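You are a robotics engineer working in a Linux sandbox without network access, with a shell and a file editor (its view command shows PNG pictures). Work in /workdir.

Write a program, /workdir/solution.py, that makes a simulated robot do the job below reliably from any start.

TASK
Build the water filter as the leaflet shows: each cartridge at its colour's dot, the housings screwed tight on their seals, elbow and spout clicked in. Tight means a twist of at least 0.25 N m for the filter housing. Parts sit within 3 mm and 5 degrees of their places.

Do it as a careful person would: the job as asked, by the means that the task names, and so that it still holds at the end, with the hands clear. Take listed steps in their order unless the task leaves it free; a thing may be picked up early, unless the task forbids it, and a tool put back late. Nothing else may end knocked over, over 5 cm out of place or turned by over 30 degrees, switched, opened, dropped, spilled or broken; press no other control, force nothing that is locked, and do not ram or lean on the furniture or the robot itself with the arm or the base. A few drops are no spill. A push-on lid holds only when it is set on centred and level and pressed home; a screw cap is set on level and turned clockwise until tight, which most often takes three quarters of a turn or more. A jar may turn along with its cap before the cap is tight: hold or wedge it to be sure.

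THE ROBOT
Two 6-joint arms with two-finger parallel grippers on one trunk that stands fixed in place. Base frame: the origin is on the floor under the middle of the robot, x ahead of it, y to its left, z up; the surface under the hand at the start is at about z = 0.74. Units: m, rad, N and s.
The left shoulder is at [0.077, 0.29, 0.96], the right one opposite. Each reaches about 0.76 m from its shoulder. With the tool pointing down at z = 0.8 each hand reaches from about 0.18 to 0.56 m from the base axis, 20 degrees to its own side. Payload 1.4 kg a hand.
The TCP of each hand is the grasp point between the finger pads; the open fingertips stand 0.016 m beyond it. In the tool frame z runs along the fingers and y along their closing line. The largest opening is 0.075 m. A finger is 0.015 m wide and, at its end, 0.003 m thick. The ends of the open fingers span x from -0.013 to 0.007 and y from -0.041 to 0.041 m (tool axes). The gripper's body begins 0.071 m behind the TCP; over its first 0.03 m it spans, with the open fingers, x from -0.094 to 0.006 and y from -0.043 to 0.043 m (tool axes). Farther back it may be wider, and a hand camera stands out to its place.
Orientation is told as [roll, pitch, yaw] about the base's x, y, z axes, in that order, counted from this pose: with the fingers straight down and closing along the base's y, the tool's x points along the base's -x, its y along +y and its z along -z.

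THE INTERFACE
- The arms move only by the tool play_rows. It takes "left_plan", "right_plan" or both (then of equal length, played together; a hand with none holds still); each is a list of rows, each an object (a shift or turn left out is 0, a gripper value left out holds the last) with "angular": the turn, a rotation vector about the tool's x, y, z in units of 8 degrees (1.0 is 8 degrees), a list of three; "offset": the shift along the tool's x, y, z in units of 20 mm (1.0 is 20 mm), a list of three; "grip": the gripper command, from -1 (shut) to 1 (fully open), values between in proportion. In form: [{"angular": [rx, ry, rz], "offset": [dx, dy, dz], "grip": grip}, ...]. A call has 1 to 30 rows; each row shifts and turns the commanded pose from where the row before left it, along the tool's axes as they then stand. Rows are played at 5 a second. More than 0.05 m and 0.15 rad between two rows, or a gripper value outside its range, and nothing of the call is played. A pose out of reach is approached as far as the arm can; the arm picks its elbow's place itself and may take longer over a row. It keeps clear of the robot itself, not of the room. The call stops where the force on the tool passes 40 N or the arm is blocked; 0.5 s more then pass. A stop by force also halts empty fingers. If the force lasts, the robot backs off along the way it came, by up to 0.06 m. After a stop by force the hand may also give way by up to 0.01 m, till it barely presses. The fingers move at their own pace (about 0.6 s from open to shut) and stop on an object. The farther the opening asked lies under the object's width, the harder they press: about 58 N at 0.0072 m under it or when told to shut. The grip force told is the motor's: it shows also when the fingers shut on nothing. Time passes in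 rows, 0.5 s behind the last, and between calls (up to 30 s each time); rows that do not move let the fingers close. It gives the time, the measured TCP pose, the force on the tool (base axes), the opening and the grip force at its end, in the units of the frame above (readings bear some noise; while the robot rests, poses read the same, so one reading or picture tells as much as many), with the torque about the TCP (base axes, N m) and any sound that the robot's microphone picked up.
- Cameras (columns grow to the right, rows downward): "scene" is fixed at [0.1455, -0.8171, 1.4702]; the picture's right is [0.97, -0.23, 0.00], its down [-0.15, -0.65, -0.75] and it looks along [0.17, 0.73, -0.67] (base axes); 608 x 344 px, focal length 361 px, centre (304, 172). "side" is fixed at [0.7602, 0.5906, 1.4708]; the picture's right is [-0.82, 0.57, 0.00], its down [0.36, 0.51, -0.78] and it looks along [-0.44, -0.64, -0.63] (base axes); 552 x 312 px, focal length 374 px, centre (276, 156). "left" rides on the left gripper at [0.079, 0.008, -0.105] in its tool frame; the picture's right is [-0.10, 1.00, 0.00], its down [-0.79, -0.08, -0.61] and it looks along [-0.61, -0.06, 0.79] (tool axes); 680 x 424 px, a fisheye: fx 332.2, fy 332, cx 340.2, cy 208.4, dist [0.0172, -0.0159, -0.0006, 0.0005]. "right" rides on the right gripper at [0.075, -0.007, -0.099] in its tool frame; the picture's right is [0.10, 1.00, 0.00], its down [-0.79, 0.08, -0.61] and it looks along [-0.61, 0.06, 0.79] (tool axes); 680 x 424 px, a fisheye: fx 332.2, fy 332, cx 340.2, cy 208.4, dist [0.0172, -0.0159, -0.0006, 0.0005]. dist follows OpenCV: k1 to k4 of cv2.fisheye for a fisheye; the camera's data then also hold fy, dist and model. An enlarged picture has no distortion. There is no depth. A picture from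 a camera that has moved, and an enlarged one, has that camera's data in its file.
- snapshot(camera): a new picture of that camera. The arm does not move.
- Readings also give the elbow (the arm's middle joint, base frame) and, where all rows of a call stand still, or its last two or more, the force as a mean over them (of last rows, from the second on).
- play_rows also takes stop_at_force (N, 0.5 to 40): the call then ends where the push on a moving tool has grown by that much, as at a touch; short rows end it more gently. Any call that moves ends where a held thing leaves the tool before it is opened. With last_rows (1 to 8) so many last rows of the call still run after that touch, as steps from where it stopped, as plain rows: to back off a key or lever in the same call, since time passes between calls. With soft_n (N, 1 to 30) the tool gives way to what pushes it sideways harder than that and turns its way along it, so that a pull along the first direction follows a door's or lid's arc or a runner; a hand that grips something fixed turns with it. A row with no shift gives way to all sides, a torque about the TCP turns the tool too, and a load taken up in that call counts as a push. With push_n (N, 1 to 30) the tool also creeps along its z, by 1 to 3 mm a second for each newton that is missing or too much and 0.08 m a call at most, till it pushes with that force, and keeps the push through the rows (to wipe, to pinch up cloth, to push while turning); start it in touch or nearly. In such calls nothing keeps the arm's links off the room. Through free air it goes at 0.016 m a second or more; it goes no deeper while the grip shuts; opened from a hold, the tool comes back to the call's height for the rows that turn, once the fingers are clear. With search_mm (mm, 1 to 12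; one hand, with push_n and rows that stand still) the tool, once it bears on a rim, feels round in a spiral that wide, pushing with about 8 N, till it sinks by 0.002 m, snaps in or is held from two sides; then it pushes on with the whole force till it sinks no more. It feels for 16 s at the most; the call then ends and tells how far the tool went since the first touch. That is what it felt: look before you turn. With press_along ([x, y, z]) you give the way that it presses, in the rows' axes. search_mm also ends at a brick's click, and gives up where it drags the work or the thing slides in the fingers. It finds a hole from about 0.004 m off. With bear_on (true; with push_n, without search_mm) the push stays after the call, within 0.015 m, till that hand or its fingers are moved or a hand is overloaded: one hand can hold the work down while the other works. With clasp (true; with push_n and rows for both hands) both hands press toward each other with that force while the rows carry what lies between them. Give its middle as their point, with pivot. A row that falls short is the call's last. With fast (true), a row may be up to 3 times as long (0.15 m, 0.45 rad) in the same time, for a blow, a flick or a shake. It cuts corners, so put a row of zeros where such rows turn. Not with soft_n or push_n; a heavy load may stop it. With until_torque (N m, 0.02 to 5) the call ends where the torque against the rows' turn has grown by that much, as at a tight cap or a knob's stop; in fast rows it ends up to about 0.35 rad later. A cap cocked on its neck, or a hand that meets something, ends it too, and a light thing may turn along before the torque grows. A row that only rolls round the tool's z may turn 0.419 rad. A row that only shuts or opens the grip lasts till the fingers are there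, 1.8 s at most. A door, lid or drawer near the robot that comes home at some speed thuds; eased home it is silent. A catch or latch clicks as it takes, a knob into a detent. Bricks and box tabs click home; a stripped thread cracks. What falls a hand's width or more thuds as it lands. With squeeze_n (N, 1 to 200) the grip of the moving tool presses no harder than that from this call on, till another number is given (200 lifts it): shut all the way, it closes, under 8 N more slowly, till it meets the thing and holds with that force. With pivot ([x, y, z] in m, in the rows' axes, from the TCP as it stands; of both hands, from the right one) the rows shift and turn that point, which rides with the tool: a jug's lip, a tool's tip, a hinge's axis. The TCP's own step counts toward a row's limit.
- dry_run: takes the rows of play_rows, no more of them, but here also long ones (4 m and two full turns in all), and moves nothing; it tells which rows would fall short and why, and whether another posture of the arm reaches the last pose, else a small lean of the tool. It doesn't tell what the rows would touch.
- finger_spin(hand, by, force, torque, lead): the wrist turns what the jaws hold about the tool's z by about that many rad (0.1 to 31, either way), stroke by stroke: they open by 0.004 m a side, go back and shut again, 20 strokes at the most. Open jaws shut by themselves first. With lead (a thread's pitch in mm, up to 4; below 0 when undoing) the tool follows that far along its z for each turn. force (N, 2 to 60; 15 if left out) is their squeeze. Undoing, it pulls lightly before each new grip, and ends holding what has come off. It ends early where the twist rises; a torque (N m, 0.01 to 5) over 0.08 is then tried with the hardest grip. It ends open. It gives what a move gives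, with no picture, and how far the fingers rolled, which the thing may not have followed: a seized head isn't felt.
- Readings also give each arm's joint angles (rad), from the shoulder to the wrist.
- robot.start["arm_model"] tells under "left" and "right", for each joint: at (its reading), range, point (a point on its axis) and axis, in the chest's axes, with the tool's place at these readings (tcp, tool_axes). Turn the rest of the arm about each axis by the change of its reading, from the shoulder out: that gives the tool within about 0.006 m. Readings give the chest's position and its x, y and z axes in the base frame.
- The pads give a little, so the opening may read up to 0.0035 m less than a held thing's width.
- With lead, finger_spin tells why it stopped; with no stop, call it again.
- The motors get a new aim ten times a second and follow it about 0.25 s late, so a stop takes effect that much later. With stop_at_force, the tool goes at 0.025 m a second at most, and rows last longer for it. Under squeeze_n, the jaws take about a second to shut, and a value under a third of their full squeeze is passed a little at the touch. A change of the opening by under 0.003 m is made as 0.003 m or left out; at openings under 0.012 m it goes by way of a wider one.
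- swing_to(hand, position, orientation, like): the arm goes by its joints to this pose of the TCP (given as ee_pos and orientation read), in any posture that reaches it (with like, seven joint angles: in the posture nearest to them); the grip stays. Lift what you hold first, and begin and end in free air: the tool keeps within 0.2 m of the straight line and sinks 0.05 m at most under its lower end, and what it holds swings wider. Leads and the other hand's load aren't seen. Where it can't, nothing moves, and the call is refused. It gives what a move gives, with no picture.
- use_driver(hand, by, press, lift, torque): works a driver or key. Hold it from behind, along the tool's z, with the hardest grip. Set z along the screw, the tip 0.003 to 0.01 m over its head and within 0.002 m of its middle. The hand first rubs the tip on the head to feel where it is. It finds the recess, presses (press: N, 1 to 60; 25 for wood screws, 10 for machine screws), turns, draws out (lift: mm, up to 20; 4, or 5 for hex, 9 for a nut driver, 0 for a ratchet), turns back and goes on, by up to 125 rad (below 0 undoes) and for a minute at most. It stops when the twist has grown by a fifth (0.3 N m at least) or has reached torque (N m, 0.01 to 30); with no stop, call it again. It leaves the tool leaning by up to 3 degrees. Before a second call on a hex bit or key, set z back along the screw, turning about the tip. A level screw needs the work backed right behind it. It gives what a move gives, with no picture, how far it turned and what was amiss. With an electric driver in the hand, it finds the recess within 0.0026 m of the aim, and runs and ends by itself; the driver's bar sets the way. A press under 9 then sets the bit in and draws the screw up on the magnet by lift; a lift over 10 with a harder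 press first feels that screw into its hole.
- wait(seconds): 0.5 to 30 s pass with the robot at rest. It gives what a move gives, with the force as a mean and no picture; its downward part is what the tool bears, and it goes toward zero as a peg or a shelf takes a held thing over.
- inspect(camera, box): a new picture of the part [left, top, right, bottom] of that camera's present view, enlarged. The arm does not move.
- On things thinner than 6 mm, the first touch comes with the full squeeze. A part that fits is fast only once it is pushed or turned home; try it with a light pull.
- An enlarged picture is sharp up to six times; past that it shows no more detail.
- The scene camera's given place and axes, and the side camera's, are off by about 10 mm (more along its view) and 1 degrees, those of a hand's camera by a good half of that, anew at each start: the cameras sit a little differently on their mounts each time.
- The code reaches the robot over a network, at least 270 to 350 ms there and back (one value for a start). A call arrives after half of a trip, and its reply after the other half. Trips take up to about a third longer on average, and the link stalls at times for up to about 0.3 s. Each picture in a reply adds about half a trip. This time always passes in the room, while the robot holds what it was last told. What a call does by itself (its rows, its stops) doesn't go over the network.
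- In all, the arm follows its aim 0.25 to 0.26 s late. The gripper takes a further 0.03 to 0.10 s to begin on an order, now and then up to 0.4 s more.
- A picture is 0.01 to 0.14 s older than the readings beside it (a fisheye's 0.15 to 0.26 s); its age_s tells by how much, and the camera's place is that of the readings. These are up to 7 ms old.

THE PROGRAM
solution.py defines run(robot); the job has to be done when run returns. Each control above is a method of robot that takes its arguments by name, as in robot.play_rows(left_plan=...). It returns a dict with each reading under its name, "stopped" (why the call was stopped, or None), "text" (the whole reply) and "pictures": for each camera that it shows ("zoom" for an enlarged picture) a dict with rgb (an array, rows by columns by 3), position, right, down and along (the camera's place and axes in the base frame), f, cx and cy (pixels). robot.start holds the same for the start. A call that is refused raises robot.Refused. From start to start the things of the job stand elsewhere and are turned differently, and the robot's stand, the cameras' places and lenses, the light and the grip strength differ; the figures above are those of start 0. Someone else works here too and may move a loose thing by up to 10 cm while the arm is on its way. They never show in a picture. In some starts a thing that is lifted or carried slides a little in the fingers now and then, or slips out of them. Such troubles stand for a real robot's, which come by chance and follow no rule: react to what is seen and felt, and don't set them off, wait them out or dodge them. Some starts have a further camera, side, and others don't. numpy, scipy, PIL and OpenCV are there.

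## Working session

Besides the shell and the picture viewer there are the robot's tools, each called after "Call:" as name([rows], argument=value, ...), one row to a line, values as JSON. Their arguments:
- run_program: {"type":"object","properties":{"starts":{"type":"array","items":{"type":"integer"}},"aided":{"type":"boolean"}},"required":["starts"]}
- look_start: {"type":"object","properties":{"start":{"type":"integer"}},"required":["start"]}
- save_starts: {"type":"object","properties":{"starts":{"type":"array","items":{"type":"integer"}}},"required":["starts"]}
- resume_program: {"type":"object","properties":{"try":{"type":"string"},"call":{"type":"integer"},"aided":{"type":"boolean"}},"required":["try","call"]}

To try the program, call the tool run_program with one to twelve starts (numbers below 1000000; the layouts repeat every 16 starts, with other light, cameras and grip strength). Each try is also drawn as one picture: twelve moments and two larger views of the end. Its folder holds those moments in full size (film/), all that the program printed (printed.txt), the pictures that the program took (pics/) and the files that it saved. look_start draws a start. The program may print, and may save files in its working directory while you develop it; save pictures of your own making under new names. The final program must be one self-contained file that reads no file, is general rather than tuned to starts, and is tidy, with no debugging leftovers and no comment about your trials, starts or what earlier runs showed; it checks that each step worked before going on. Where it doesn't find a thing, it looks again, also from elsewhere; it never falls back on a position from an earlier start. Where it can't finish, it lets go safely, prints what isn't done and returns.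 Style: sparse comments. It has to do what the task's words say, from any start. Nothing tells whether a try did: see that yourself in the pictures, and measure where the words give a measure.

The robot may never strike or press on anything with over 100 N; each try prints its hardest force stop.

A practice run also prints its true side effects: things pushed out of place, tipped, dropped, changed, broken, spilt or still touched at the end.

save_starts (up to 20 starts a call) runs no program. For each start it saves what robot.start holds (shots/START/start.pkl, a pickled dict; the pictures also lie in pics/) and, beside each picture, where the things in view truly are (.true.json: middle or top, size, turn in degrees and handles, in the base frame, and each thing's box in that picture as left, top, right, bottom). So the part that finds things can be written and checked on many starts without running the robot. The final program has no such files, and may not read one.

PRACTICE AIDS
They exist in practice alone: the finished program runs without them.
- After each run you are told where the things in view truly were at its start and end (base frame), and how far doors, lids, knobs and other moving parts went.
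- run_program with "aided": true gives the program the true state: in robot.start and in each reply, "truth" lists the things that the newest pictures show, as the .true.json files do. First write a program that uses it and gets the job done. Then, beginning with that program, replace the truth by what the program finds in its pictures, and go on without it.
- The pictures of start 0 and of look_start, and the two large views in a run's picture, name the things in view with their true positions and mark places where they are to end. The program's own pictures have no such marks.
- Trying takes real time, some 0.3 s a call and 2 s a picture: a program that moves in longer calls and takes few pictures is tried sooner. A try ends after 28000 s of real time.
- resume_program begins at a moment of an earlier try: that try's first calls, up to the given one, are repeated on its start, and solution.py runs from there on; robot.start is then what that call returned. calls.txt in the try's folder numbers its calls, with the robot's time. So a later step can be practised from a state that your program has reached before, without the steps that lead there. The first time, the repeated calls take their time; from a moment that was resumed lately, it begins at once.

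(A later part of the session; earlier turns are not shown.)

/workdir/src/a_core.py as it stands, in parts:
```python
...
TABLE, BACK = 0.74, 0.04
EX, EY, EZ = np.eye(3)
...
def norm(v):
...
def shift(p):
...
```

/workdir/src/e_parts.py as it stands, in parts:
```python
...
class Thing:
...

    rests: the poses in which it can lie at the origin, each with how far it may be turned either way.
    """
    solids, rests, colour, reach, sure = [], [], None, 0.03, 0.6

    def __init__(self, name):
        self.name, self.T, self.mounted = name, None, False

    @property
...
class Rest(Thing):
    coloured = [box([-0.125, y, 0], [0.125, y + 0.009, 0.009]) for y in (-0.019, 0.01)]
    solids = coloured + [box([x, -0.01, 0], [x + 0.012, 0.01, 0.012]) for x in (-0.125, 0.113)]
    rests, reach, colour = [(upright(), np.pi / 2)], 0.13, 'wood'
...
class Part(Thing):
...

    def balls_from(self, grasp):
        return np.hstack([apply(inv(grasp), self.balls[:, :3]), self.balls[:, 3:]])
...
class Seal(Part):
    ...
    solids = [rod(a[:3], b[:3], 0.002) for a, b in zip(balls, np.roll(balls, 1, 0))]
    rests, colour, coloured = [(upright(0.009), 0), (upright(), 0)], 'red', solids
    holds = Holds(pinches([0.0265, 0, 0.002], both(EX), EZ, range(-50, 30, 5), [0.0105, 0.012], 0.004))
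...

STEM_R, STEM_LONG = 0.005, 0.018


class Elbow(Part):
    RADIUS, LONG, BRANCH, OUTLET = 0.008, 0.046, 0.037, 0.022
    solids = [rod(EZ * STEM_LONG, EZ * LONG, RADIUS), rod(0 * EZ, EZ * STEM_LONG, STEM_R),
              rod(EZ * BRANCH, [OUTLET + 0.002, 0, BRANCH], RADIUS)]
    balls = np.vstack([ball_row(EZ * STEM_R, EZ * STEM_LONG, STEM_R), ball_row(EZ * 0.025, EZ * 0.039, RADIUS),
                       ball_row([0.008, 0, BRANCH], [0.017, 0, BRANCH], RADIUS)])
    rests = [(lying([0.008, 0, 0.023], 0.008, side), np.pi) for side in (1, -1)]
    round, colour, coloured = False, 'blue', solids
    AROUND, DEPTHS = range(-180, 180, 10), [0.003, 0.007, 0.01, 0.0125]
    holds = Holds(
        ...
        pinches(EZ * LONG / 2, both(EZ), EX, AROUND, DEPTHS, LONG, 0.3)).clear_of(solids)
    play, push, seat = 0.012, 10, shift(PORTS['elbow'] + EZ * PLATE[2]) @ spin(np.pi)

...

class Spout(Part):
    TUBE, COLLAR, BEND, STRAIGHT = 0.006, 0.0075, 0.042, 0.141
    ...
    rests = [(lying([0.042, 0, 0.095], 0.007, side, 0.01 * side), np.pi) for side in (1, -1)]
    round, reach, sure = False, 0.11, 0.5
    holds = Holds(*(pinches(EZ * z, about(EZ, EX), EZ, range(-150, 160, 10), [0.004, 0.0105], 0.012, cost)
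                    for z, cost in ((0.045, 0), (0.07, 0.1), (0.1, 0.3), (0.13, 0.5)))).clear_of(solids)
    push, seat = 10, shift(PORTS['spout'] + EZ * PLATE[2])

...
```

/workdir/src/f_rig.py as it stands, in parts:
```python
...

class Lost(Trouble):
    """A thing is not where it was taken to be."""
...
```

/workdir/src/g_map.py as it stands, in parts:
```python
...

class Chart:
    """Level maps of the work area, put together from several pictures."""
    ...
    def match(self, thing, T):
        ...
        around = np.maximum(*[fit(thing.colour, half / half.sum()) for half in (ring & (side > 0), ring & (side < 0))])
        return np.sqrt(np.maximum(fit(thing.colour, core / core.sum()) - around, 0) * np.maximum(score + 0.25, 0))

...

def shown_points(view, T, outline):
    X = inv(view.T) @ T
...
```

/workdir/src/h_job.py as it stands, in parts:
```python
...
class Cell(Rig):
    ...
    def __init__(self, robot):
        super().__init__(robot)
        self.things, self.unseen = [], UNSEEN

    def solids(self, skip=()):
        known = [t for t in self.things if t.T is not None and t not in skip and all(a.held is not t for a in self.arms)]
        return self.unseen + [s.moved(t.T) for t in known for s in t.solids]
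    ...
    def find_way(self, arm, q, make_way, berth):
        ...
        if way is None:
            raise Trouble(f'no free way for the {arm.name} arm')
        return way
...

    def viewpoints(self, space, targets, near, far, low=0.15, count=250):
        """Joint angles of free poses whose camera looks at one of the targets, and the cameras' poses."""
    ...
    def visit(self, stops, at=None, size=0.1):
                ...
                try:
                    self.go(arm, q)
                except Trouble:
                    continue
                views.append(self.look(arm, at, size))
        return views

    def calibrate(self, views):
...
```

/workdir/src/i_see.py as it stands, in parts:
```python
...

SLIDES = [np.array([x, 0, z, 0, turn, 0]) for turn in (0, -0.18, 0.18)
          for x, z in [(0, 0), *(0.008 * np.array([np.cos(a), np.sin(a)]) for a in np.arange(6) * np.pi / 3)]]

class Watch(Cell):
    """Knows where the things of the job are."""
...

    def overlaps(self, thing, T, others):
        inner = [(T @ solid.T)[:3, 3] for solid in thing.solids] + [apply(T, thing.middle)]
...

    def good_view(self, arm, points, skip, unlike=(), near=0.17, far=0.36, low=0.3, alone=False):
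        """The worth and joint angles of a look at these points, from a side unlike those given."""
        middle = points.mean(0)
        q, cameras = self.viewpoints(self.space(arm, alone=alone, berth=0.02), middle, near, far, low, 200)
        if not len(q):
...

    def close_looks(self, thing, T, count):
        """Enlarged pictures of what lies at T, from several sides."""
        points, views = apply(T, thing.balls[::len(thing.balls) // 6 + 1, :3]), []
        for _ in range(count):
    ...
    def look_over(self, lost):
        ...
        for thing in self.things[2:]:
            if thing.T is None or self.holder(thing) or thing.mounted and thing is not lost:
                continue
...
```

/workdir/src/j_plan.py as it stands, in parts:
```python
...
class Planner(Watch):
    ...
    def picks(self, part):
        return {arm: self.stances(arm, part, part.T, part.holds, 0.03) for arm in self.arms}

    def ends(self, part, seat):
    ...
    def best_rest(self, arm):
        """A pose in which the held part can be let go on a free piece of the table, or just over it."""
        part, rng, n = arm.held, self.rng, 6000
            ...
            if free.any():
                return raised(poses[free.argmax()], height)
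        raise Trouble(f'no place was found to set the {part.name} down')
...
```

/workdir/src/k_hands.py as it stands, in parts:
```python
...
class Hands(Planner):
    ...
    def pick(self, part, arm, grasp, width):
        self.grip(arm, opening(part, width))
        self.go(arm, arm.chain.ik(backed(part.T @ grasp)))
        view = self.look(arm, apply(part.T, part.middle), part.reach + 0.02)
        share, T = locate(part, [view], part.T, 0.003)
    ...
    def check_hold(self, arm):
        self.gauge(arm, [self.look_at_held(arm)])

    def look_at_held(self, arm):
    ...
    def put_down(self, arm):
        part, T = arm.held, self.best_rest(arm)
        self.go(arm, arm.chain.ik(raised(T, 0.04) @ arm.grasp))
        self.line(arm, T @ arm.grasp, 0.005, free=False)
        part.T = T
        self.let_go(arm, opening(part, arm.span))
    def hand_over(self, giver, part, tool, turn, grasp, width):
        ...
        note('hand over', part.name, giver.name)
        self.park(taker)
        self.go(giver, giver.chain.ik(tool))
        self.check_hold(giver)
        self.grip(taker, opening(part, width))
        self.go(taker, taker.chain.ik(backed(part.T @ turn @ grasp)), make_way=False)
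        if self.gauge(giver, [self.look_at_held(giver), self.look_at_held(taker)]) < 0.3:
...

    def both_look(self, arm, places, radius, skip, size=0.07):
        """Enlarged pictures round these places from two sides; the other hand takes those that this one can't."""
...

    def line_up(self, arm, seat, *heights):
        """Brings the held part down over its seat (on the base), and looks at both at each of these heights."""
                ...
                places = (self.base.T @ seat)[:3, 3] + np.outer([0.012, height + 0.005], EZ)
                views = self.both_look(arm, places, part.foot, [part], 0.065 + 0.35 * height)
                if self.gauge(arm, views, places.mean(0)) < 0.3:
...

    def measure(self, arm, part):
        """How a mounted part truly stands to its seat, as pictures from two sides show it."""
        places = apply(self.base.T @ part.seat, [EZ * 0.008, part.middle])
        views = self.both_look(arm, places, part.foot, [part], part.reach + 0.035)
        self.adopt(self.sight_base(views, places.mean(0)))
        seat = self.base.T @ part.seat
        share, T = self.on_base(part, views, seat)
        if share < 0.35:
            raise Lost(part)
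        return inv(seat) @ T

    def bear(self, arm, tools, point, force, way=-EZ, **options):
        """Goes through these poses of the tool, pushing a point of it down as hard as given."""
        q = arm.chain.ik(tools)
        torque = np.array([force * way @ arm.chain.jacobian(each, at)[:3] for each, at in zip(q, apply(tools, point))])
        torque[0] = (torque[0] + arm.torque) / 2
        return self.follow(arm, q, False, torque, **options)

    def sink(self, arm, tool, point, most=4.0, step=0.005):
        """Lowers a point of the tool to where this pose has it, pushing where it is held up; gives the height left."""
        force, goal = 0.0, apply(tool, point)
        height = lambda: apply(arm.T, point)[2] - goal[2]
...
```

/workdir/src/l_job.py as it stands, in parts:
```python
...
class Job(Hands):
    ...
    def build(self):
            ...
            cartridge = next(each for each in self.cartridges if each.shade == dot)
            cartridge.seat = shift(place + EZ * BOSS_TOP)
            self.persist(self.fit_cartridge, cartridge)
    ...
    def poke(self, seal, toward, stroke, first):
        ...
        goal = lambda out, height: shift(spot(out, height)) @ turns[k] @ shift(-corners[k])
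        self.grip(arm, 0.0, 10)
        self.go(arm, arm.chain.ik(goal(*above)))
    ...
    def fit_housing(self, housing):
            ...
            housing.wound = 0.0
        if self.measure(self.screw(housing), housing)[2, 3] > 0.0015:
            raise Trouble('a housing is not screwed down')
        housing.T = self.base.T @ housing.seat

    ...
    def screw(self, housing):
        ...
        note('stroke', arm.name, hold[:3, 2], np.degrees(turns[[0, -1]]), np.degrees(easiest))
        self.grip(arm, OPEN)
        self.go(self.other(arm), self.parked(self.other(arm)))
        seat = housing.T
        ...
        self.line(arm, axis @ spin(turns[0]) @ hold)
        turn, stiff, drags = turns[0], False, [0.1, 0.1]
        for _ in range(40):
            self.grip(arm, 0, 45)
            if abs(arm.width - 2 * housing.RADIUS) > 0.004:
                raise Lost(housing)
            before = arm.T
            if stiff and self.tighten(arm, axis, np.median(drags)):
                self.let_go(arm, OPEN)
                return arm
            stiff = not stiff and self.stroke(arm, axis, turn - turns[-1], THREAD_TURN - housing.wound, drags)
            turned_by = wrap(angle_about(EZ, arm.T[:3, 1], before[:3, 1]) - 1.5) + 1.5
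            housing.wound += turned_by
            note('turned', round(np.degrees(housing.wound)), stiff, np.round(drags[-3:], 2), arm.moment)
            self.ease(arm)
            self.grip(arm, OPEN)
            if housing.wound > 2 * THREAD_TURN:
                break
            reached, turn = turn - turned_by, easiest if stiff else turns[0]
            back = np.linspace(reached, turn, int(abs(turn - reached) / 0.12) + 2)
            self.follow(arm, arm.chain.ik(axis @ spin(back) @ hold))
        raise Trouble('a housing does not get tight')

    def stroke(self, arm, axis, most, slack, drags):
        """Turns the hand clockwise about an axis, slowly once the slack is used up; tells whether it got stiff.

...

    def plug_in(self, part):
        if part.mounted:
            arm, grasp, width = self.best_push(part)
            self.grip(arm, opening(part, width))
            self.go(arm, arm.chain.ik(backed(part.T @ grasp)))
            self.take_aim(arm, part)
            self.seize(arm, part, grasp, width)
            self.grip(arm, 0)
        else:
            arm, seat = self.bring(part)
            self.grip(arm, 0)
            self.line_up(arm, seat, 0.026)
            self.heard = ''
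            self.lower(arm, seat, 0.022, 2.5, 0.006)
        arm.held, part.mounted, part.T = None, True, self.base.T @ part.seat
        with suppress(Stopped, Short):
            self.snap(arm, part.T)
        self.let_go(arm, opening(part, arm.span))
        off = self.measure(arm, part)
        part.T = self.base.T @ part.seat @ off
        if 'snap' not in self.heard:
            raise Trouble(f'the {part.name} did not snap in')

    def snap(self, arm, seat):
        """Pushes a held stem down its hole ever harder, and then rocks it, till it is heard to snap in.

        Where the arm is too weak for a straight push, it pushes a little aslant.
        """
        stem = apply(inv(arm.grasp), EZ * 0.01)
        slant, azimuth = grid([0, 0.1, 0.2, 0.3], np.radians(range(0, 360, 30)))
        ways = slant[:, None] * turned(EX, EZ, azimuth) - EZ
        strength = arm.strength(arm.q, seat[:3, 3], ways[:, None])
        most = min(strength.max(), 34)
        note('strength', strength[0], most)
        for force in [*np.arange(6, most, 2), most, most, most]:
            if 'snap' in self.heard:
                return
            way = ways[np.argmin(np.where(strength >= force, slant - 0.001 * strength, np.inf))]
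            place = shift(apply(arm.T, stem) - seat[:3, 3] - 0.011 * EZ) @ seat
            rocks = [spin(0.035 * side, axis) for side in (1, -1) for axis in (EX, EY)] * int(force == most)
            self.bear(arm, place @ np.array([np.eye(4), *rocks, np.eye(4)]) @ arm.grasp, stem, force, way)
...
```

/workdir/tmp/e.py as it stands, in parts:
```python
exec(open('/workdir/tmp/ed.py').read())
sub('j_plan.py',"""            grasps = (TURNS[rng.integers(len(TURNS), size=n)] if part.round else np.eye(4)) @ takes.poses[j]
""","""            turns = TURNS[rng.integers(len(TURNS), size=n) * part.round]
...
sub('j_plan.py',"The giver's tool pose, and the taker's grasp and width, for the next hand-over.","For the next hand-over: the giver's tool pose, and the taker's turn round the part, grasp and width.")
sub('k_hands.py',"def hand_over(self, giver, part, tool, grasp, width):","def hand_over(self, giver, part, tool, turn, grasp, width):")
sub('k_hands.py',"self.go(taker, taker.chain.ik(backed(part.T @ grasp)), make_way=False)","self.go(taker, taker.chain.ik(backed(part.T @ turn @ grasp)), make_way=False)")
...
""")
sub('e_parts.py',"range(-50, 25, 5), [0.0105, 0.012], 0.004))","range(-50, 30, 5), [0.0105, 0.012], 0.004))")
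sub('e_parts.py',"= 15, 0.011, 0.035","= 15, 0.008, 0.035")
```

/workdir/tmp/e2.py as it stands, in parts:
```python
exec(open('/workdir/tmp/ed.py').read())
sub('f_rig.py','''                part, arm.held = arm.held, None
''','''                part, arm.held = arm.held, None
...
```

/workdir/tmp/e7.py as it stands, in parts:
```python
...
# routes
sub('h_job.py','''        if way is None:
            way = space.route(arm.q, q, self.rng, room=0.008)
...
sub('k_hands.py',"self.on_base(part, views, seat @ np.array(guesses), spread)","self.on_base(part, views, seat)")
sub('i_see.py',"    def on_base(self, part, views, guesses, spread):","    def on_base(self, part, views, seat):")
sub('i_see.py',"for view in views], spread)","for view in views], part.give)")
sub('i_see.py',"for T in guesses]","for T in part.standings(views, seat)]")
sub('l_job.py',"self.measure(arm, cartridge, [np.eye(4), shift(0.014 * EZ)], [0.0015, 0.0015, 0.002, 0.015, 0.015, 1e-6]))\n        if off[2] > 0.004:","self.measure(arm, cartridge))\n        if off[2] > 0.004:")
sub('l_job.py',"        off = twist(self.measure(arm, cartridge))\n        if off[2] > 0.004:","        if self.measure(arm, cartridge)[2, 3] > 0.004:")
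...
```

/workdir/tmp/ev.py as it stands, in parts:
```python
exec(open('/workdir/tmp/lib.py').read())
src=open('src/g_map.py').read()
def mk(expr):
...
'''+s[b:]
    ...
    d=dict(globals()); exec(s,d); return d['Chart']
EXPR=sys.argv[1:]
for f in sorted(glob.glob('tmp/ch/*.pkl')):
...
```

```bash
cd /workdir && sed -n 95,270p src/c_edge.py; cat src/g_cal.py | head -90
```

```text
    lo = np.maximum(np.maximum((-B - root) / A, np.minimum(z0, z1)), 0)
    hi = np.minimum(np.minimum((-B + root) / A, np.maximum(z0, z1)), 1)
    return hi - lo > 0.004


def sample(img, uv):
    uv = np.asarray(uv, np.float32)
    flat = uv.reshape(-1, 2)
    pad = -len(flat) % 1024
    grid = np.vstack([flat, np.zeros((pad, 2), np.float32)]).reshape(-1, 1024, 2)
    got = cv2.remap(img, grid[..., 0], grid[..., 1], cv2.INTER_LINEAR, borderMode=cv2.BORDER_REPLICATE)
    return got.reshape(-1, *img.shape[2:])[:len(flat)].reshape(uv.shape[:-1] + img.shape[2:])


def place_outline(view, X, rows):
    """Pixels and outward normals of an outline whose shape stands at X in the camera's frame."""
    p = apply(X, rows[:, :3])
    uv = view.pixel(p)
    t = unit(view.pixel(p + 1e-4 * rows[:, 3:6] @ X[:3, :3].T) - uv)
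    n = np.stack([t[:, 1], -t[:, 0]], 1)
    out = view.pixel(p + 1e-4 * rows[:, 6:9] @ X[:3, :3].T) - uv
    n *= np.where((n * out).sum(1) < 0, -1, 1)[:, None]
    ok = (rows[:, 12] > 0) & (p[:, 2] > 0.02) & view.clear(uv, lengths(p))
    return uv, n, ok


def contrast(step, level, tint):
    """Strength of a colour step (inner minus outer), in the sense that the tint asks for."""
    plain = np.abs(tint).sum(-1) == 0
    return np.where(plain, np.sqrt((step * step).mean(-1)), (step * tint).sum(-1)) / (level + 25)


def edge_peaks(view, uv, n, rows, reach):
    """Edges along each point's normal, in half pixels: their exact shifts, and their worth from 0 to 1."""
    half = int(2 * reach) + 15
    s = np.arange(-half, half + 1) / 2
    t = np.stack([-n[:, 1], n[:, 0]], 1)
    line = uv[:, None] + s[None, :, None] * n[:, None]
    along = (-1.5, 0, 1.5) if view.zoom < 2 else (-3, -1.5, 0, 1.5, 3)
    prof = sum(sample(view.soft, line + k * t[:, None]) for k in along) / len(along)
    step, s = prof[:, :-4] - prof[:, 4:], s[2:-2]
    level = (prof[:, :-4] + prof[:, 4:]).mean(-1) / 2
    g = contrast(step, level, rows[:, None, 9:12])
    raw, worth = g * (level + 25), 0.8 * ramp(g, 0.015, 0.07) + 0.2 * ramp(g, 0.07, 0.25)
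    faint = rows[:, 13] > 0
    if faint.any():
        sharp = raw[faint] - minimum_filter1d(raw[faint], 15, axis=1)
        beyond = np.roll(maximum_filter1d(sharp, 9, axis=1), -9, axis=1)
        noise = 0.5 + 0.6 * view.grain()
        worth[faint] = ramp(sharp / noise, 0.8, 2.5) * (1 - 0.7 * ramp(beyond / (noise + 0.15 * sharp), 1, 2))
    a, b, c = raw[:, 11:-13], raw[:, 12:-12], raw[:, 13:-11]
    fine = np.clip(0.5 * (a - c) / np.minimum(a - 2 * b + c, -1e-6), -0.5, 0.5)
    return s[12:-12] + 0.5 * fine, worth[:, 12:-12] * (b >= a) * (b >= c)


def best_edges(shifts, worth, expected, reach):
    i = (worth * np.exp(-0.7 * ((shifts - expected) / reach) ** 2)).argmax(1)
    return shifts[np.arange(len(i)), i], worth[np.arange(len(i)), i]


def best_motion(worth, J, reach, rng):
    """The parameter step, in prior deviations, under which most points come to lie on edges."""
    _, size, ways = np.linalg.svd(J / np.sqrt(len(J)), full_matrices=False)
    ways, size = ways[size > 0.15], size[size > 0.15]
    moves, index = (2 * J @ ways.T).astype(np.float32), np.arange(len(J))
    width = worth.shape[1]
    mean, root = np.zeros(len(ways)), np.diag(np.minimum(1, 0.5 * reach / size))
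    for blur in np.geomspace(max(reach / 6, 1), 0.7, 6):
        near = np.exp(-0.5 * (np.arange(-int(5 * blur), int(5 * blur) + 1) / (2 * blur)) ** 2)
        padded = np.pad(worth, ((0, 0), (len(near) // 2,) * 2)).astype(np.float32)
        table = np.max([padded[:, k:k + width] * w for k, w in enumerate(near)], 0)
        table[:, [0, -1]] = 0
        u = mean + rng.normal(size=(700, len(ways))) @ root.T
        at = np.clip(u.astype(np.float32) @ moves.T + width / 2, 0, width - 1).astype(int)
        best = u[np.argsort(0.004 * dot(u, u) - table[index, at].mean(1))[:25]]
        mean = best[:12].mean(0)
        root = np.linalg.cholesky(np.atleast_2d(np.cov(best.T)) + np.diag(np.minimum(0.4 * blur / size, 0.3) ** 2))
    return best[:3].mean(0) @ ways


def edge_scores(view, uv, n, tint, blur):
    """How well each outline point lies on an edge, from 0 to 1."""
    gx, gy, level = view.slopes(blur)
    step = -(sample(gx, uv) * n[..., :1] + sample(gy, uv) * n[..., 1:])
    return np.clip(contrast(step, sample(level, uv), tint), -0.05, 0.15) / 0.15


class Fit:
    """Parameters x that lay outlines on pictures.

    terms: (view, outline for an eye, the shape's pose in the camera's frame for x);
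    spread: the prior deviation of each parameter from zero.
    """

    def __init__(self, terms, spread, x=None):
        self.terms, self.spread = terms, np.asarray(spread, float)
        self.x = np.zeros(len(self.spread)) if x is None else np.array(x, float)
        self.info = np.zeros((len(self.x),) * 2)
        self.share, self.count = 0.0, 0

    def outlines(self):
        for view, shape, place in self.terms:
            X = place(self.x)
            rows = shape(inv(X)[:3, 3])
            uv, n, ok = place_outline(view, X, rows)
            yield view, place, rows[ok], uv[ok], n[ok]

    def misses(self, view, place, p, uv, n):
        """How far points lie beyond their marks, and how that changes with the parameters."""
        h = np.minimum(self.spread, 0.01) * 0.01
        X = np.array([place(self.x + d) for d in np.vstack([0 * h, np.diag(h)])])
        r = dot(view.pixel(apply(X, p)) - uv, n)
        return r[0], (r[1:] - r[0]).T / h

    def solve(self, marks, scale, move=True):
        r, J = (np.concatenate(each) for each in zip(*(self.misses(*mark[:-1]) for mark in marks)))
        weight = np.concatenate([mark[-1] for mark in marks])
        dx = np.zeros_like(self.x)
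        for s in scale * np.array([2.0, 1.5, 1.0, 1.0, 1.0, 1.0] * move):
            w = weight / (1 + ((r + J @ dx) / s) ** 2) ** 2 / 1.5 ** 2
            self.info = J.T @ (J * w[:, None])
            dx = -np.linalg.solve(self.info + np.diag(self.spread ** -2), J.T @ (w * r) + self.x / self.spread ** 2)
        self.x = self.x + dx
        return r + J @ dx, weight

    def coarse(self, reach, blur=2.0, together=False):
        """Shifts the outline over each picture to where it lies on the most edges."""
        s = np.arange(-reach, reach + 1e-6, blur)
        shifts = np.stack(grid(s, s), 1)
        seen = [item for item in self.outlines() if len(item[2]) >= 8]
        scores = [edge_scores(view, uv + view.zoom * shifts[:, None], n, rows[:, 9:12], blur * view.zoom).mean(1)
                  * (1 - 0.2 * dot(shifts, shifts) / reach ** 2) for view, _, rows, uv, n in seen]
        if together:
            scores = [np.mean(scores, 0)] * len(seen)
        if seen:
            self.solve([(view, place, rows[:, :3], uv + view.zoom * shifts[score.argmax()], n, np.ones(len(rows)))
                        for (view, place, rows, uv, n), score in zip(seen, scores)], 3.0)
        return self

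    def search(self, reach):
        """Tries many poses in each picture, up to about this many pixels off."""
        marks, rng = [], np.random.default_rng(0)
        for view, place, rows, uv, n in self.outlines():
            if len(rows) >= 8:
                shifts, worth = edge_peaks(view, uv, n, rows, reach * view.zoom)
                J = self.misses(view, place, rows[:, :3], uv, n)[1] * self.spread
                expected = J @ best_motion(worth, J, reach * view.zoom, rng)
                d, weight = best_edges(shifts, worth, expected[:, None], 1.5)
                marks.append((view, place, rows[:, :3], uv + d[:, None] * n, n, weight * (np.abs(d - expected) < 3)))
        if marks:
            self.solve(marks, 0.5 * reach)
            self.solve(marks, 2.0)
        return self

    def marks(self, reach):
        for view, place, rows, uv, n in self.outlines():
            if len(rows) >= 4:
                far = reach * view.zoom ** 0.5
                d, weight = best_edges(*edge_peaks(view, uv, n, rows, far), 0, far)
                yield view, place, rows[:, :3], uv + d[:, None] * n, n, weight

    def refine(self, reaches=(6, 4, 3, 2, 2)):
        """Draws the outlines onto the nearest edges; a last reach of 0 only counts the points that lie on one."""
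        self.share, self.count = 0.0, 0
        for reach in reaches:
            marks = list(self.marks(reach or 2))
            if not marks:
                return self
            r, weight = self.solve(marks, max(0.3 * reach, 0.7), reach > 0)
        self.count = len(r)
        self.share = float(np.mean(np.minimum(2 * weight, 1) * (np.abs(r) < 1.2)))
        return self

    @property
    def worth(self):
        return self.share * self.count ** 0.25


# ---------------------------------------------------------------- calibration

def flat_move(x):
    """A shift along the table and a turn about the upright."""
    return pose(rot(EZ * x[2]), (x[0], x[1], 0))


def root(info):
    values, vectors = np.linalg.eigh(info)
    return np.sqrt(np.maximum(values, 0))[:, None] * vectors.T


def twist(T):
    return np.concatenate([T[..., :3, 3], rotvec(T)], -1)


def fit_mount(arm, views):
    """Where the camera sits on the hand, from the outline of the open fingers."""
    tool = inv(arm.mount)
    for view in views:
        view.blocked[:] = 9
    terms = [(v, lambda eye, v=v: finger_outline(eye, v.width), lambda x: nudge(x) @ tool) for v in views]
    fits = []
    for depth in (0.0, -0.007, 0.007):
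        fit = Fit(terms, [0.006] * 3 + [0.006] * 3, [0, 0, depth, 0, 0, 0])
        fit.coarse(40, together=True)
        fits.append(fit.refine((10, 8, 6, 4, 3, 2)))
    best = max(fits, key=lambda fit: fit.share)
    arm.mount = inv(nudge(best.x) @ tool)
    arm.fingers = arm.mount.copy(), best.info / len(views) + np.diag(best.spread ** -2)
    for view in views:
        block_gripper(view, inv(arm.mount), view.width)
    return best.share


def camera_pose(view):
    arm = view.arm
    return arm.chain.fk(view.reading + arm.error(view.reading, view.sense)) @ arm.mount


def sight_base(view, base, doubt=1.0):
    """The base's pose in one camera's frame, with the fit that tells how sure it is."""
    X = inv(camera_pose(view)) @ base
    fit = Fit([(view, base_outline, lambda x: nudge(x) @ X)], np.array([0.008] * 3 + [0.05] * 3) * doubt)
    if doubt > 0.3:
        fit.coarse(40 * doubt, 3)
    fit.refine((10, 8, 6, 4, 3, 2, 2) if doubt > 0.3 else (5, 4, 3, 2, 2))
    return nudge(fit.x) @ X, fit


def calibrate(arms, sightings, base):
    """Joint errors, camera mounts and the base's pose that best explain (view, base in camera, info)."""
    per_arm = np.r_[[0.012] * 3, 0.035, 0.035, 0.045, 1e-6, 0.0007, 0.0007, [0.003] * 3,
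                    0.0015, 0.0015, 0.002, 0.004, 0.004, 1e-6, [0.01] * 6, [0.0008] * 6]
    spread = np.r_[per_arm, per_arm, 0.05, 0.05, 0.3]
    floor = np.diag([0.0004] * 3 + [0.002] * 3) ** 2
    sets = []
    for arm in arms:
        own = [s for s in sightings if s[0].arm is arm]
        q = np.array([s[0].reading for s in own]).reshape(-1, 6)
        weights = [root(np.linalg.inv(np.linalg.inv(s[2] + 100 * np.eye(6)) + floor)) for s in own]
        sense, found = np.array([s[0].sense for s in own]), np.array([s[1] for s in own])
        sets.append((q, arm.weight_torque(q) if own else q, sense, found, np.array(weights)))

    def misses(x):
        prior, seen = [(x / spread)[-3:]], [np.zeros((0, 6))]
        for arm, e, (q, torque, sense, found, weights) in zip(arms, x[:-3].reshape(2, -1), sets):
            prior += [e[:18] / per_arm[:18], root(arm.fingers[1]) @ e[18:24], e[24:] / per_arm[24:]]
            if len(q):
                true = q + e[:6] + (FLEX + e[6:12]) * torque - (BACKLASH + e[24:]) * sense
                tool = arm.footing(e[12:18]) @ arm.motors.fk(true)
                X = nudge(e[18:24]) @ inv(tool @ arm.fingers[0]) @ base @ flat_move(x[-3:])
                seen.append((weights @ twist(X @ inv(found))[..., None])[..., 0])
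        return np.concatenate(prior), np.vstack(seen)

    x = np.zeros(len(spread))
    for scale in (1e5, 1e3, 100, 30, 15, 15):
        prior, r = misses(x)
        flat = lambda prior, seen: np.r_[prior, (seen / np.sqrt(1 + dot(r, r) / scale)[:, None]).ravel()]
        J = np.stack([(flat(*misses(x + d)) - flat(prior, r)) * 1e3 for d in np.diag(spread * 1e-3)], 1)
        x = x - spread * np.linalg.solve(J.T @ J, J.T @ flat(prior, r))
    for arm, e in zip(arms, x[:-3].reshape(2, -1)):
        arm.offset, arm.flex, arm.backlash = e[:6], FLEX + e[6:12], np.maximum(BACKLASH + e[24:], 0)
        arm.mount = arm.fingers[0] @ inv(nudge(e[18:24]))
        arm.chain = Chain(arm.model, arm.footing(e[12:18]) @ arm.chest)
    return base @ flat_move(x[-3:])
```

```bash
cd /workdir && cat > tmp/e1.py <<'EOF'
exec(open('/workdir/tmp/ed.py').read())
sub('f_rig.py','''class Lost(Trouble):''','''class NoWay(Trouble):
    """No free way was found."""


class Lost(Trouble):''')
sub('h_job.py',"raise Trouble(f'no free way for the {arm.name} arm')","raise NoWay(f'no free way for the {arm.name} arm')")
sub('h_job.py','''                try:
                    self.go(arm, q)
                except Trouble:
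                    continue
                views.append(self.look(arm, at, size))
''','''                with suppress(NoWay, Short):
                    self.go(arm, q)
                    views.append(self.look(arm, at, size))
''')
sub('h_job.py','''    def viewpoints(self''','''    def preset(self, arm, width, squeeze=200):
        """Sets the opening of empty fingers, where nothing is in their way."""
        if self.space(arm, width=width).clearance(arm.q, -0.5)[0] < 0.004:
            self.go(arm, self.parked(arm))
        self.grip(arm, width, squeeze)

    def viewpoints(self''')
sub('i_see.py','''def good_view(self, arm, points, skip, unlike=(), near=0.17, far=0.36, low=0.3, alone=False):''','''def good_view(self, arm, points, skip, unlike=(), near=0.17, far=0.36, low=0.3, alone=False, berth=0.02):''')
sub('i_see.py','alone=alone, berth=0.02), middle','alone=alone, berth=berth), middle')
sub('i_see.py','''    def close_looks(self''','''    def look_from(self, arm, points, skip, views, size):
        """An enlarged picture of these points from another side than those pictures, if there is such a side."""
        at = points.mean(0)
        unlike, near = [view.T[:3, 3] - at for view in views], max(0.17, 1.5 * size)
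        for far, low, berth in ((0.36, 0.3, 0.02), (0.55, 0.15, 0.01), (0.55, 0.15, 0.01)):
            worth, q = self.good_view(arm, points, skip, unlike, near, far, low, berth=berth)
            if worth > 0.05:
                with suppress(NoWay, Short):
                    self.go(arm, q, make_way=False)
                    return [self.look(arm, at, size)]
        return []

    def close_looks(self''')
cut('i_see.py','SLIDES = [','class Watch','''SLIDES = [np.array([far * np.cos(a), 0, far * np.sin(a), 0, turn, 0]) for turn in (0, -0.18, 0.18)
          for far, n in ((0, 1), (0.008, 6), (0.016, 10)) for a in np.arange(n) * 2 * np.pi / n]


''')
sub('i_see.py','''                self.unseen = []
                return chart.views
''','''                self.unseen = []
                self.level_seals(chart.views)
                return chart.views
''')
sub('i_see.py','''    def overlaps(self''','''    def level_seals(self, views):
        """Sets the height of the loose seals by what they lie on."""
        for seal in self.seals:
            x, y, z = apply(inv(self.rest.T), seal.T[:3, 3])
            step = Rest.HIGH * (abs(x) < 0.13 and abs(y) < 0.022) - z
            if abs(step) > 0.001 and not seal.mounted and not self.holder(seal):
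                seal.T = locate(seal, views, raised(seal.T, step))[1]

    def overlaps(self''')
sub('e_parts.py','''    coloured = [box([-0.125, y, 0], [0.125, y + 0.009, 0.009]) for y in (-0.019, 0.01)]
''','''    HIGH = 0.009
    coloured = [box([-0.125, y, 0], [0.125, y + 0.009, 0.009]) for y in (-0.019, 0.01)]
''')
sub('e_parts.py','[(upright(0.009), 0), (upright(), 0)]','[(upright(Rest.HIGH), 0), (upright(), 0)]')
sub('e_parts.py','''STEM_R, STEM_LONG = 0.005, 0.018


class Elbow(Part):''','''STEM_R, STEM_LONG = 0.005, 0.018


class Plug(Part):
    """A part whose stem clicks into a port."""
    round, push, clicked = False, 10, False

    def standings(self, views, seat):
        return [raised(seat, 0.004), *(seat @ spin([0, -0.2, 0.2, -0.4, 0.4]))]


class Elbow(Plug):''')
sub('e_parts.py',"round, colour, coloured = False, 'blue', solids","colour, coloured = 'blue', solids")
sub('e_parts.py',"play, push, seat = 0.012, 10, shift(","play, seat = 0.012, shift(")
sub('e_parts.py',"class Spout(Part)","class Spout(Plug)")
sub('e_parts.py',"round, reach, sure = False, 0.11, 0.5","reach, sure = 0.11, 0.5")
sub('e_parts.py',"push, seat = 10, shift(","seat = shift(")
sub('j_plan.py','''        return {arm: self.stances(arm, part, part.T, part.holds, 0.03) for arm in self.arms}
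''','''        """For each hand, the stances for taking a part; round a flat one the fingertips may touch the table."""
        spare = max(0, TABLE + 0.004 - apply(part.T, part.middle)[2])
        found = {arm: self.stances(arm, part, raised(part.T, spare), part.holds, 0.03) for arm in self.arms}
        return {arm: (cost, raised(poses, -spare)) for arm, (cost, poses) in found.items()}
''')
sub('j_plan.py','''"""A pose in which the held part can be let go on a free piece of the table, or just over it."""''','''"""A pose of the held part on a free piece of the table, and the height over it at which it can be let go."""''')
sub('j_plan.py','return raised(poses[free.argmax()], height)','return poses[free.argmax()], height')
sub('k_hands.py','''        part, T = arm.held, self.best_rest(arm)
        self.go(arm, arm.chain.ik(raised(T, 0.04) @ arm.grasp))
        self.line(arm, T @ arm.grasp, 0.005, free=False)
''','''        part, (T, height) = arm.held, self.best_rest(arm)
        self.go(arm, arm.chain.ik(raised(T, height + 0.04) @ arm.grasp))
        self.line(arm, raised(T, height) @ arm.grasp, 0.005, free=False)
''')
sub('k_hands.py','''        self.grip(arm, opening(part, width))
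        self.go(arm, arm.chain.ik(backed(part.T @ grasp)))
        view''','''        self.preset(arm, opening(part, width))
        self.go(arm, arm.chain.ik(backed(part.T @ grasp)))
        view''')
sub('k_hands.py','''        self.gauge(arm, [self.look_at_held(arm)])
''','''        """Sees how the part sits in the hand; where its own camera can't tell, the other one helps."""
        views = [self.look_at_held(arm)]
        if self.gauge(arm, views) < 0.45:
            part = arm.held
            views += self.look_from(self.other(arm), part.spots(part.T), [], views, part.reach + 0.03)
            if self.gauge(arm, views) < 0.3:
                raise Trouble(f'the {part.name} is not seen in the fingers')
''')
sub('e_parts.py','''    def balls_from(self''','''    def spots(self, T):
        """A few points of it at this pose."""
        return apply(T, self.balls[::len(self.balls) // 8 + 1, :3])

    def balls_from(self''')
sub('i_see.py','apply(T, thing.balls[::len(thing.balls) // 6 + 1, :3]), []','thing.spots(T), []')
sub('k_hands.py','''        self.park(taker)
        self.go(giver, giver.chain.ik(tool))
        self.check_hold(giver)
        self.grip(taker, opening(part, width))
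''','''        self.park(taker)
        self.grip(taker, opening(part, width))
        self.go(giver, giver.chain.ik(tool))
        self.check_hold(giver)
''')
cut('k_hands.py','    def both_look(','    def line_up','''    def both_look(self, arm, places, size):
        """Enlarged pictures of the held part and these places; the other hand takes those that this one can't."""
        points = np.vstack([place + ball_ring(0, arm.held.foot, 0, 6)[:, :3] for place in places])
        sees = self.in_sight(arm, (arm.T @ arm.mount)[None], points, [])[0] > 0.4
        views = [self.look(arm, points.mean(0), size) if sees else self.look_at_held(arm)]
        for _ in range(2 - sees):
            views += self.look_from(self.other(arm), points, [], views[1 - sees:], size)
        return views

''')
sub('k_hands.py','views = self.both_look(arm, places, part.foot, [part], 0.065 + 0.35 * height)','views = self.both_look(arm, places, 0.065 + 0.35 * height)')
cut('k_hands.py','    def measure(','    def bear(','''    def measure(self, arm, part):
        """How a mounted part truly stands to its seat, as pictures from two sides or more show it."""
        size, other = part.reach + 0.035, self.other(arm)
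        foot = apply(self.base.T @ part.seat, ball_ring(0.008, part.foot + 0.008, 0, 6)[:, :3])
        points = np.vstack([foot, part.spots(self.base.T @ part.seat)])
        sees = self.in_sight(arm, (arm.T @ arm.mount)[None], points, [part])[0] > 0.6
        views = [self.look(arm, points.mean(0), size)] if sees else []
        for count in (2, 3):
            for each in (other, arm, other):
                if len(views) < count:
                    views += self.look_from(each, points, [part], views[-1:], size)
            self.adopt(self.sight_base(views, points.mean(0)))
            seat = self.base.T @ part.seat
            share, T = self.on_base(part, views, seat)
            if share > 0.45:
                break
        if share < 0.35:
            raise Lost(part)
        return inv(seat) @ T

''')
sub('l_job.py',"self.grip(arm, 0.0, 10)","self.preset(arm, 0.0, 10)")
sub('l_job.py','''        self.grip(arm, OPEN)
        self.go(self.other(arm), self.parked''','''        self.preset(arm, OPEN)
        self.go(self.other(arm), self.parked''')
cut('l_job.py','        turn, stiff, drags = turns[0]','    def stroke(','''        turn, stiff, drags = turns[0], False, [0.1, 0.1]
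        for _ in range(40):
            self.grip(arm, 0, 45)
            if abs(arm.width - 2 * housing.RADIUS) > 0.004:
                raise Lost(housing)
            before = arm.T
            tight = stiff and self.tighten(arm, axis, np.median(drags))
            stiff = not stiff and self.stroke(arm, axis, turn - turns[-1], THREAD_TURN - housing.wound, drags)
            self.ease(arm)
            turned_by = wrap(angle_about(EZ, arm.T[:3, 1], before[:3, 1]) - 1.5) + 1.5
            housing.wound += turned_by
            note('turned', round(np.degrees(housing.wound)), stiff, np.round(drags[-3:], 2), arm.moment)
            self.grip(arm, OPEN)
            reached, turn = turn - turned_by, easiest if stiff else turns[0]
            back = np.linspace(reached, turn, int(abs(turn - reached) / 0.12) + 2)
            self.follow(arm, arm.chain.ik(axis @ spin(back) @ hold))
            if tight or housing.wound > 2 * THREAD_TURN:
                break
        self.line(arm, backed(axis @ spin(turn) @ hold))
        if not tight:
            raise Trouble('a housing does not get tight')
        return arm

''')
cut('l_job.py','    def plug_in(','    def snap(','''    def plug_in(self, part):
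        arm = self.nearest_arm(part) if part.clicked else self.push_home(part)
        for _ in range(4):
            off = self.measure(arm, part)
            part.T = self.base.T @ part.seat @ off
            if not part.clicked:
                raise Trouble(f'the {part.name} did not snap in')
            turn = angle_about(EZ, EX, off[:3, 0])
            if abs(turn) < 0.05:
                return
            arm = self.take_again(part)
            axis, arm.held = shift(part.T[:3, 3]), None
            self.follow(arm, arm.chain.ik(axis @ spin(np.linspace(0, -turn, 4)[1:]) @ inv(axis) @ arm.T), False)
            part.T = arm.T @ inv(arm.grasp)
            self.let_go(arm, opening(part, arm.span))
        raise Trouble(f'the {part.name} does not point outward')

    def take_again(self, part):
        """Takes hold of a part that stands in its port."""
        arm, grasp, width = self.best_push(part)
        self.preset(arm, opening(part, width))
        self.go(arm, arm.chain.ik(backed(part.T @ grasp)))
        self.take_aim(arm, part)
        self.seize(arm, part, grasp, width)
        self.grip(arm, 0)
        return arm

    def push_home(self, part):
        if part.mounted:
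            arm, self.heard = self.take_again(part), ''
        else:
            arm, seat = self.bring(part)
            self.grip(arm, 0)
            self.line_up(arm, seat, 0.026)
            self.heard = ''
            self.lower(arm, seat, 0.022, 2.5, 0.006)
        arm.held, part.mounted, part.T = None, True, self.base.T @ part.seat
        with suppress(Stopped, Short):
            self.snap(arm, part.T)
        part.clicked = 'snap' in self.heard
        self.let_go(arm, opening(part, arm.span))
        return arm

''')
sub('i_see.py','''            if thing.T is None or self.holder(thing) or thing.mounted and thing is not lost:''','''            if thing.T is None or self.holder(thing) or thing.fast or thing.mounted and thing is not lost:''')
sub('e_parts.py','''        self.name, self.T, self.mounted = name, None, False
''','''        self.name, self.T, self.mounted = name, None, False
''')
sub('e_parts.py','''    rests: the poses in which it can lie at the origin, each with how far it may be turned either way.
    """
    solids, rests, colour, reach, sure = [], [], None, 0.03, 0.6
''','''    rests: the poses in which it can lie at the origin, each with how far it may be turned either way.
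    mounted: it stands on its seat; fast: it is screwed or clicked to the base.
    """
    solids, rests, colour, reach, sure = [], [], None, 0.03, 0.6
    T, mounted, fast = None, False, False
''')
sub('e_parts.py',"        self.name, self.T, self.mounted = name, None, False\n","        self.name = name\n")
sub('e_parts.py',"round, push, clicked = False, 10, False","round, push = False, 10")
s=open('/workdir/src/l_job.py').read().replace('part.clicked','part.fast'); open('/workdir/src/l_job.py','w').write(s)
sub('l_job.py','''        if self.measure(self.screw(housing), housing)[2, 3] > 0.0015:
            raise Trouble('a housing is not screwed down')
''','''        arm = self.nearest_arm(housing) if housing.fast else self.screw(housing)
        housing.fast = True
        if self.measure(arm, housing)[2, 3] > 0.0015:
            housing.fast = False
            raise Trouble('a housing is not screwed down')
''')
EOF
python tmp/e1.py && sh mk.sh src/dev1.py exp9.py && echo ok
```

```text
ok
```

```bash
cd /workdir && cat > tmp/e2.py <<'EOF'
exec(open('/workdir/tmp/ed.py').read())
sub('k_hands.py','''        if share < 0.35:
            raise Lost(part)
        return inv(seat) @ T
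''','''        if share < 0.35 and not part.fast:
            raise Lost(part)
        return inv(seat) @ T if share >= 0.35 else np.eye(4)
''')
EOF
python tmp/e2.py; nproc; free -g | head -2; ls tmp/ch; cat > tmp/ev2.py <<'EOF'
exec(open('/workdir/tmp/lib.py').read())
import os
src=open('src/g_map.py').read()
def mk(expr):
    s=src[src.index('class Chart'):src.index('def shown_points')]
    s=s.replace('return np.sqrt(np.maximum(fit(thing.colour, core / core.sum()) - around, 0) * np.maximum(score + 0.25, 0))','tint=fit(thing.colour, core / core.sum()) - around; return '+expr)
    d=dict(globals()); exec(s,d); return d['Chart']
EXPR=['np.sqrt(np.maximum(tint,0)*np.maximum(score+.25,0))','score*(0.3+np.clip(tint,-.1,.3))']
k,n=map(int,sys.argv[1:3])
for f in sorted(glob.glob('tmp/ch/*.pkl'))[k::n]:
    run,m,sums,th=pickle.load(open(f,'rb')); c=ck(sorted(glob.glob(run+'/ck*'))[0]); V=views_from(run,c,0,m)
    H=[np.array(t['centre']) for t in th if 'housing' in t['name']]
    out=[]; t0=time.time()
    for ei,e in enumerate(EXPR):
        C=mk(e); ch=C.__new__(C); ch.sums=sums.astype(np.float32)
        for ri,rests in enumerate((Housing.rests[:2],Housing.rests[2:3],Housing.rests[3:])):
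            h=Housing('h'); h.rests=rests
            known=[t for t in [c.base,c.leaflet,*c.cartridges,*c.seals,c.elbow] if t.T is not None]
            free=~footprint(known,.008)&(ch.X[:,None]>.16)&(np.abs(ch.Y)<.66)
            for r,(s,g) in enumerate(islice(ch.guesses(h,free),[12,8,4][ri])):
                share,T=locate(c.housings[0],V,g); p=apply(T,c.housings[0].middle); d=[norm((p-x)[:2]) for x in H]; j=int(np.argmin(d))
                true=j if d[j]<.02 and abs(p[2]-H[j][2])<.01 else -1
                out.append((ei,ri,r,s,share,true,p,T,c.overlaps(h,T,known)))
    pickle.dump((H,out),open('tmp/ch/'+run[5:]+'.ev','wb')); print(run,round(time.time()-t0),len(out),flush=True)
EOF
(OMP_NUM_THREADS=1 python tmp/ev2.py 0 2 > tmp/ev2a.txt 2>&1 &) ; OMP_NUM_THREADS=1 timeout 560 python tmp/ev2.py 1 2 > tmp/ev2b.txt 2>&1; cat tmp/ev2?.txt
```

```text
2
               total        used        free      shared  buff/cache   available
Mem:               3           0           3           0           0           3
046_start32.pkl
046_start35.pkl
046_start36.pkl
046_start43.pkl
048_start48.pkl
048_start49.pkl
048_start50.pkl
048_start51.pkl
048_start52.pkl
048_start53.pkl
048_start54.pkl
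048_start56.pkl
048_start58.pkl
048_start60.pkl
048_start62.pkl
048_start63.pkl
<string>:65: RuntimeWarning: invalid value encountered in divide
<string>:66: RuntimeWarning: invalid value encountered in divide
runs/046_start32 13 48
runs/046_start36 13 48
runs/048_start48 11 48
runs/048_start50 11 48
runs/048_start52 11 48
runs/048_start54 12 48
runs/048_start58 11 48
runs/048_start62 11 48
<string>:65: RuntimeWarning: invalid value encountered in divide
<string>:66: RuntimeWarning: invalid value encountered in divide
runs/046_start35 13 48
runs/046_start43 12 48
runs/048_start49 11 48
runs/048_start51 12 48
runs/048_start53 11 48
runs/048_start56 12 48
runs/048_start60 12 48
runs/048_start63 12 48
```

```bash
cd /workdir && python - <<'EOF'
import pickle,glob,numpy as np
for f in sorted(glob.glob('tmp/ch/*.ev')):
    H,out=pickle.load(open(f,'rb')); line=f[7:-3]
    for j in range(3):
        t=[o for o in out if o[5]==j]
        line+=' | z%.0f '%((H[j][2]-.74)*1e3)+' '.join('%s%d.%d:%.2f'%('AB'[o[0]],o[1],o[2],o[4]) for o in sorted(t,key=lambda o:(o[0],o[2]))[:1]+[o for o in t if o[0]==1][:1])+' max %.2f'%max([o[4] for o in t]+[0])
    F=sorted([o for o in out if o[5]<0 and min(np.hypot(*(o[6]-h)[:2]) for h in H)>.05],key=lambda o:-o[4])[:2]
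    print(line,' F',[(round(o[4],2),o[1],int(o[8])) for o in F])
EOF
```

```text
046_start32 | z29 A0.1:0.36 B0.3:0.82 max 0.84 | z29 A0.0:0.85 B0.0:0.85 max 0.85 | z29 A0.3:0.80 B0.6:0.80 max 0.80  F [(0.35, 0, 0), (0.3, 1, 0)]
046_start35 | z29 A0.0:0.79 B0.0:0.79 max 0.79 | z29 A0.2:0.75 B0.2:0.75 max 0.75 | z29 A0.4:0.39 max 0.81  F [(0.3, 0, 0), (0.28, 2, 0)]
046_start36 | z29 A0.2:0.76 B0.0:0.76 max 0.76 | z29 A0.6:0.35 B0.8:0.65 max 0.65 | z29 A0.4:0.34 max 0.79  F [(0.36, 2, 0), (0.36, 2, 0)]
046_start43 | z29 A0.0:0.74 B0.0:0.72 max 0.74 | z29 A0.2:0.75 B0.2:0.78 max 0.78 | z29 A0.5:0.68 max 0.68  F [(0.38, 0, 0), (0.27, 0, 0)]
048_start48 | z29 A0.10:0.81 B0.8:0.81 max 0.81 | z29 B0.6:0.80 B0.6:0.80 max 0.80 | z29 A0.3:0.68 B0.0:0.68 max 0.68  F [(0.41, 0, 0), (0.4, 0, 0)]
048_start49 | z29 A0.5:0.74 B0.0:0.44 max 0.74 | z29 A0.2:0.77 B0.5:0.76 max 0.77 | z29 A0.0:0.68 B0.2:0.67 max 0.68  F [(0.3, 0, 0), (0.29, 2, 0)]
048_start50 | z29  max 0.00 | z58  max 0.00 | z29 A0.0:0.78 B0.0:0.79 max 0.79  F [(0.38, 0, 0), (0.34, 0, 0)]
048_start51 | z29 A0.0:0.76 B0.0:0.77 max 0.77 | z29 A0.2:0.78 B0.3:0.31 max 0.78 | z29 A0.4:0.37 max 0.82  F [(0.37, 0, 0), (0.31, 2, 0)]
048_start52 | z29 A0.2:0.35 max 0.75 | z29 A0.0:0.73 B0.1:0.74 max 0.74 | z29 A0.9:0.80 max 0.80  F [(0.33, 0, 0), (0.32, 0, 0)]
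048_start53 | z29 A0.2:0.31 B0.2:0.77 max 0.77 | z29 A0.0:0.65 B0.0:0.65 max 0.65 | z29 A0.4:0.74 B0.1:0.74 max 0.74  F [(0.27, 0, 0), (0.27, 2, 0)]
048_start54 | z29 A0.2:0.70 B0.4:0.70 max 0.70 | z29 A0.0:0.74 B0.1:0.74 max 0.74 | z29 A0.4:0.29 max 0.65  F [(0.32, 0, 0), (0.3, 0, 0)]
048_start56 | z29 A0.4:0.41 B0.1:0.41 max 0.78 | z29 A0.8:0.42 max 0.75 | z29 A0.0:0.75 B0.4:0.76 max 0.76  F [(0.5, 0, 0), (0.48, 0, 0)]
048_start58 | z29 A0.2:0.74 B0.0:0.74 max 0.74 | z29  max 0.00 | z29 A0.0:0.71 max 0.71  F [(0.39, 0, 0), (0.38, 0, 0)]
048_start60 | z29 A0.2:0.78 max 0.78 | z29 A0.4:0.73 B0.5:0.76 max 0.76 | z29 A0.0:0.76 B0.3:0.76 max 0.76  F [(0.48, 0, 0), (0.36, 2, 0)]
048_start62 | z29 B0.4:0.45 B0.4:0.45 max 0.45 | z29 A0.6:0.40 B0.7:0.40 max 0.80 | z29 A0.0:0.76 B0.0:0.77 max 0.77  F [(0.34, 2, 0), (0.34, 2, 0)]
048_start63 | z29 A0.0:0.78 B0.0:0.78 max 0.78 | z29 A0.5:0.75 max 0.75 | z29 A0.1:0.39 B0.10:0.39 max 0.84  F [(0.33, 0, 0), (0.32, 1, 0)]
```

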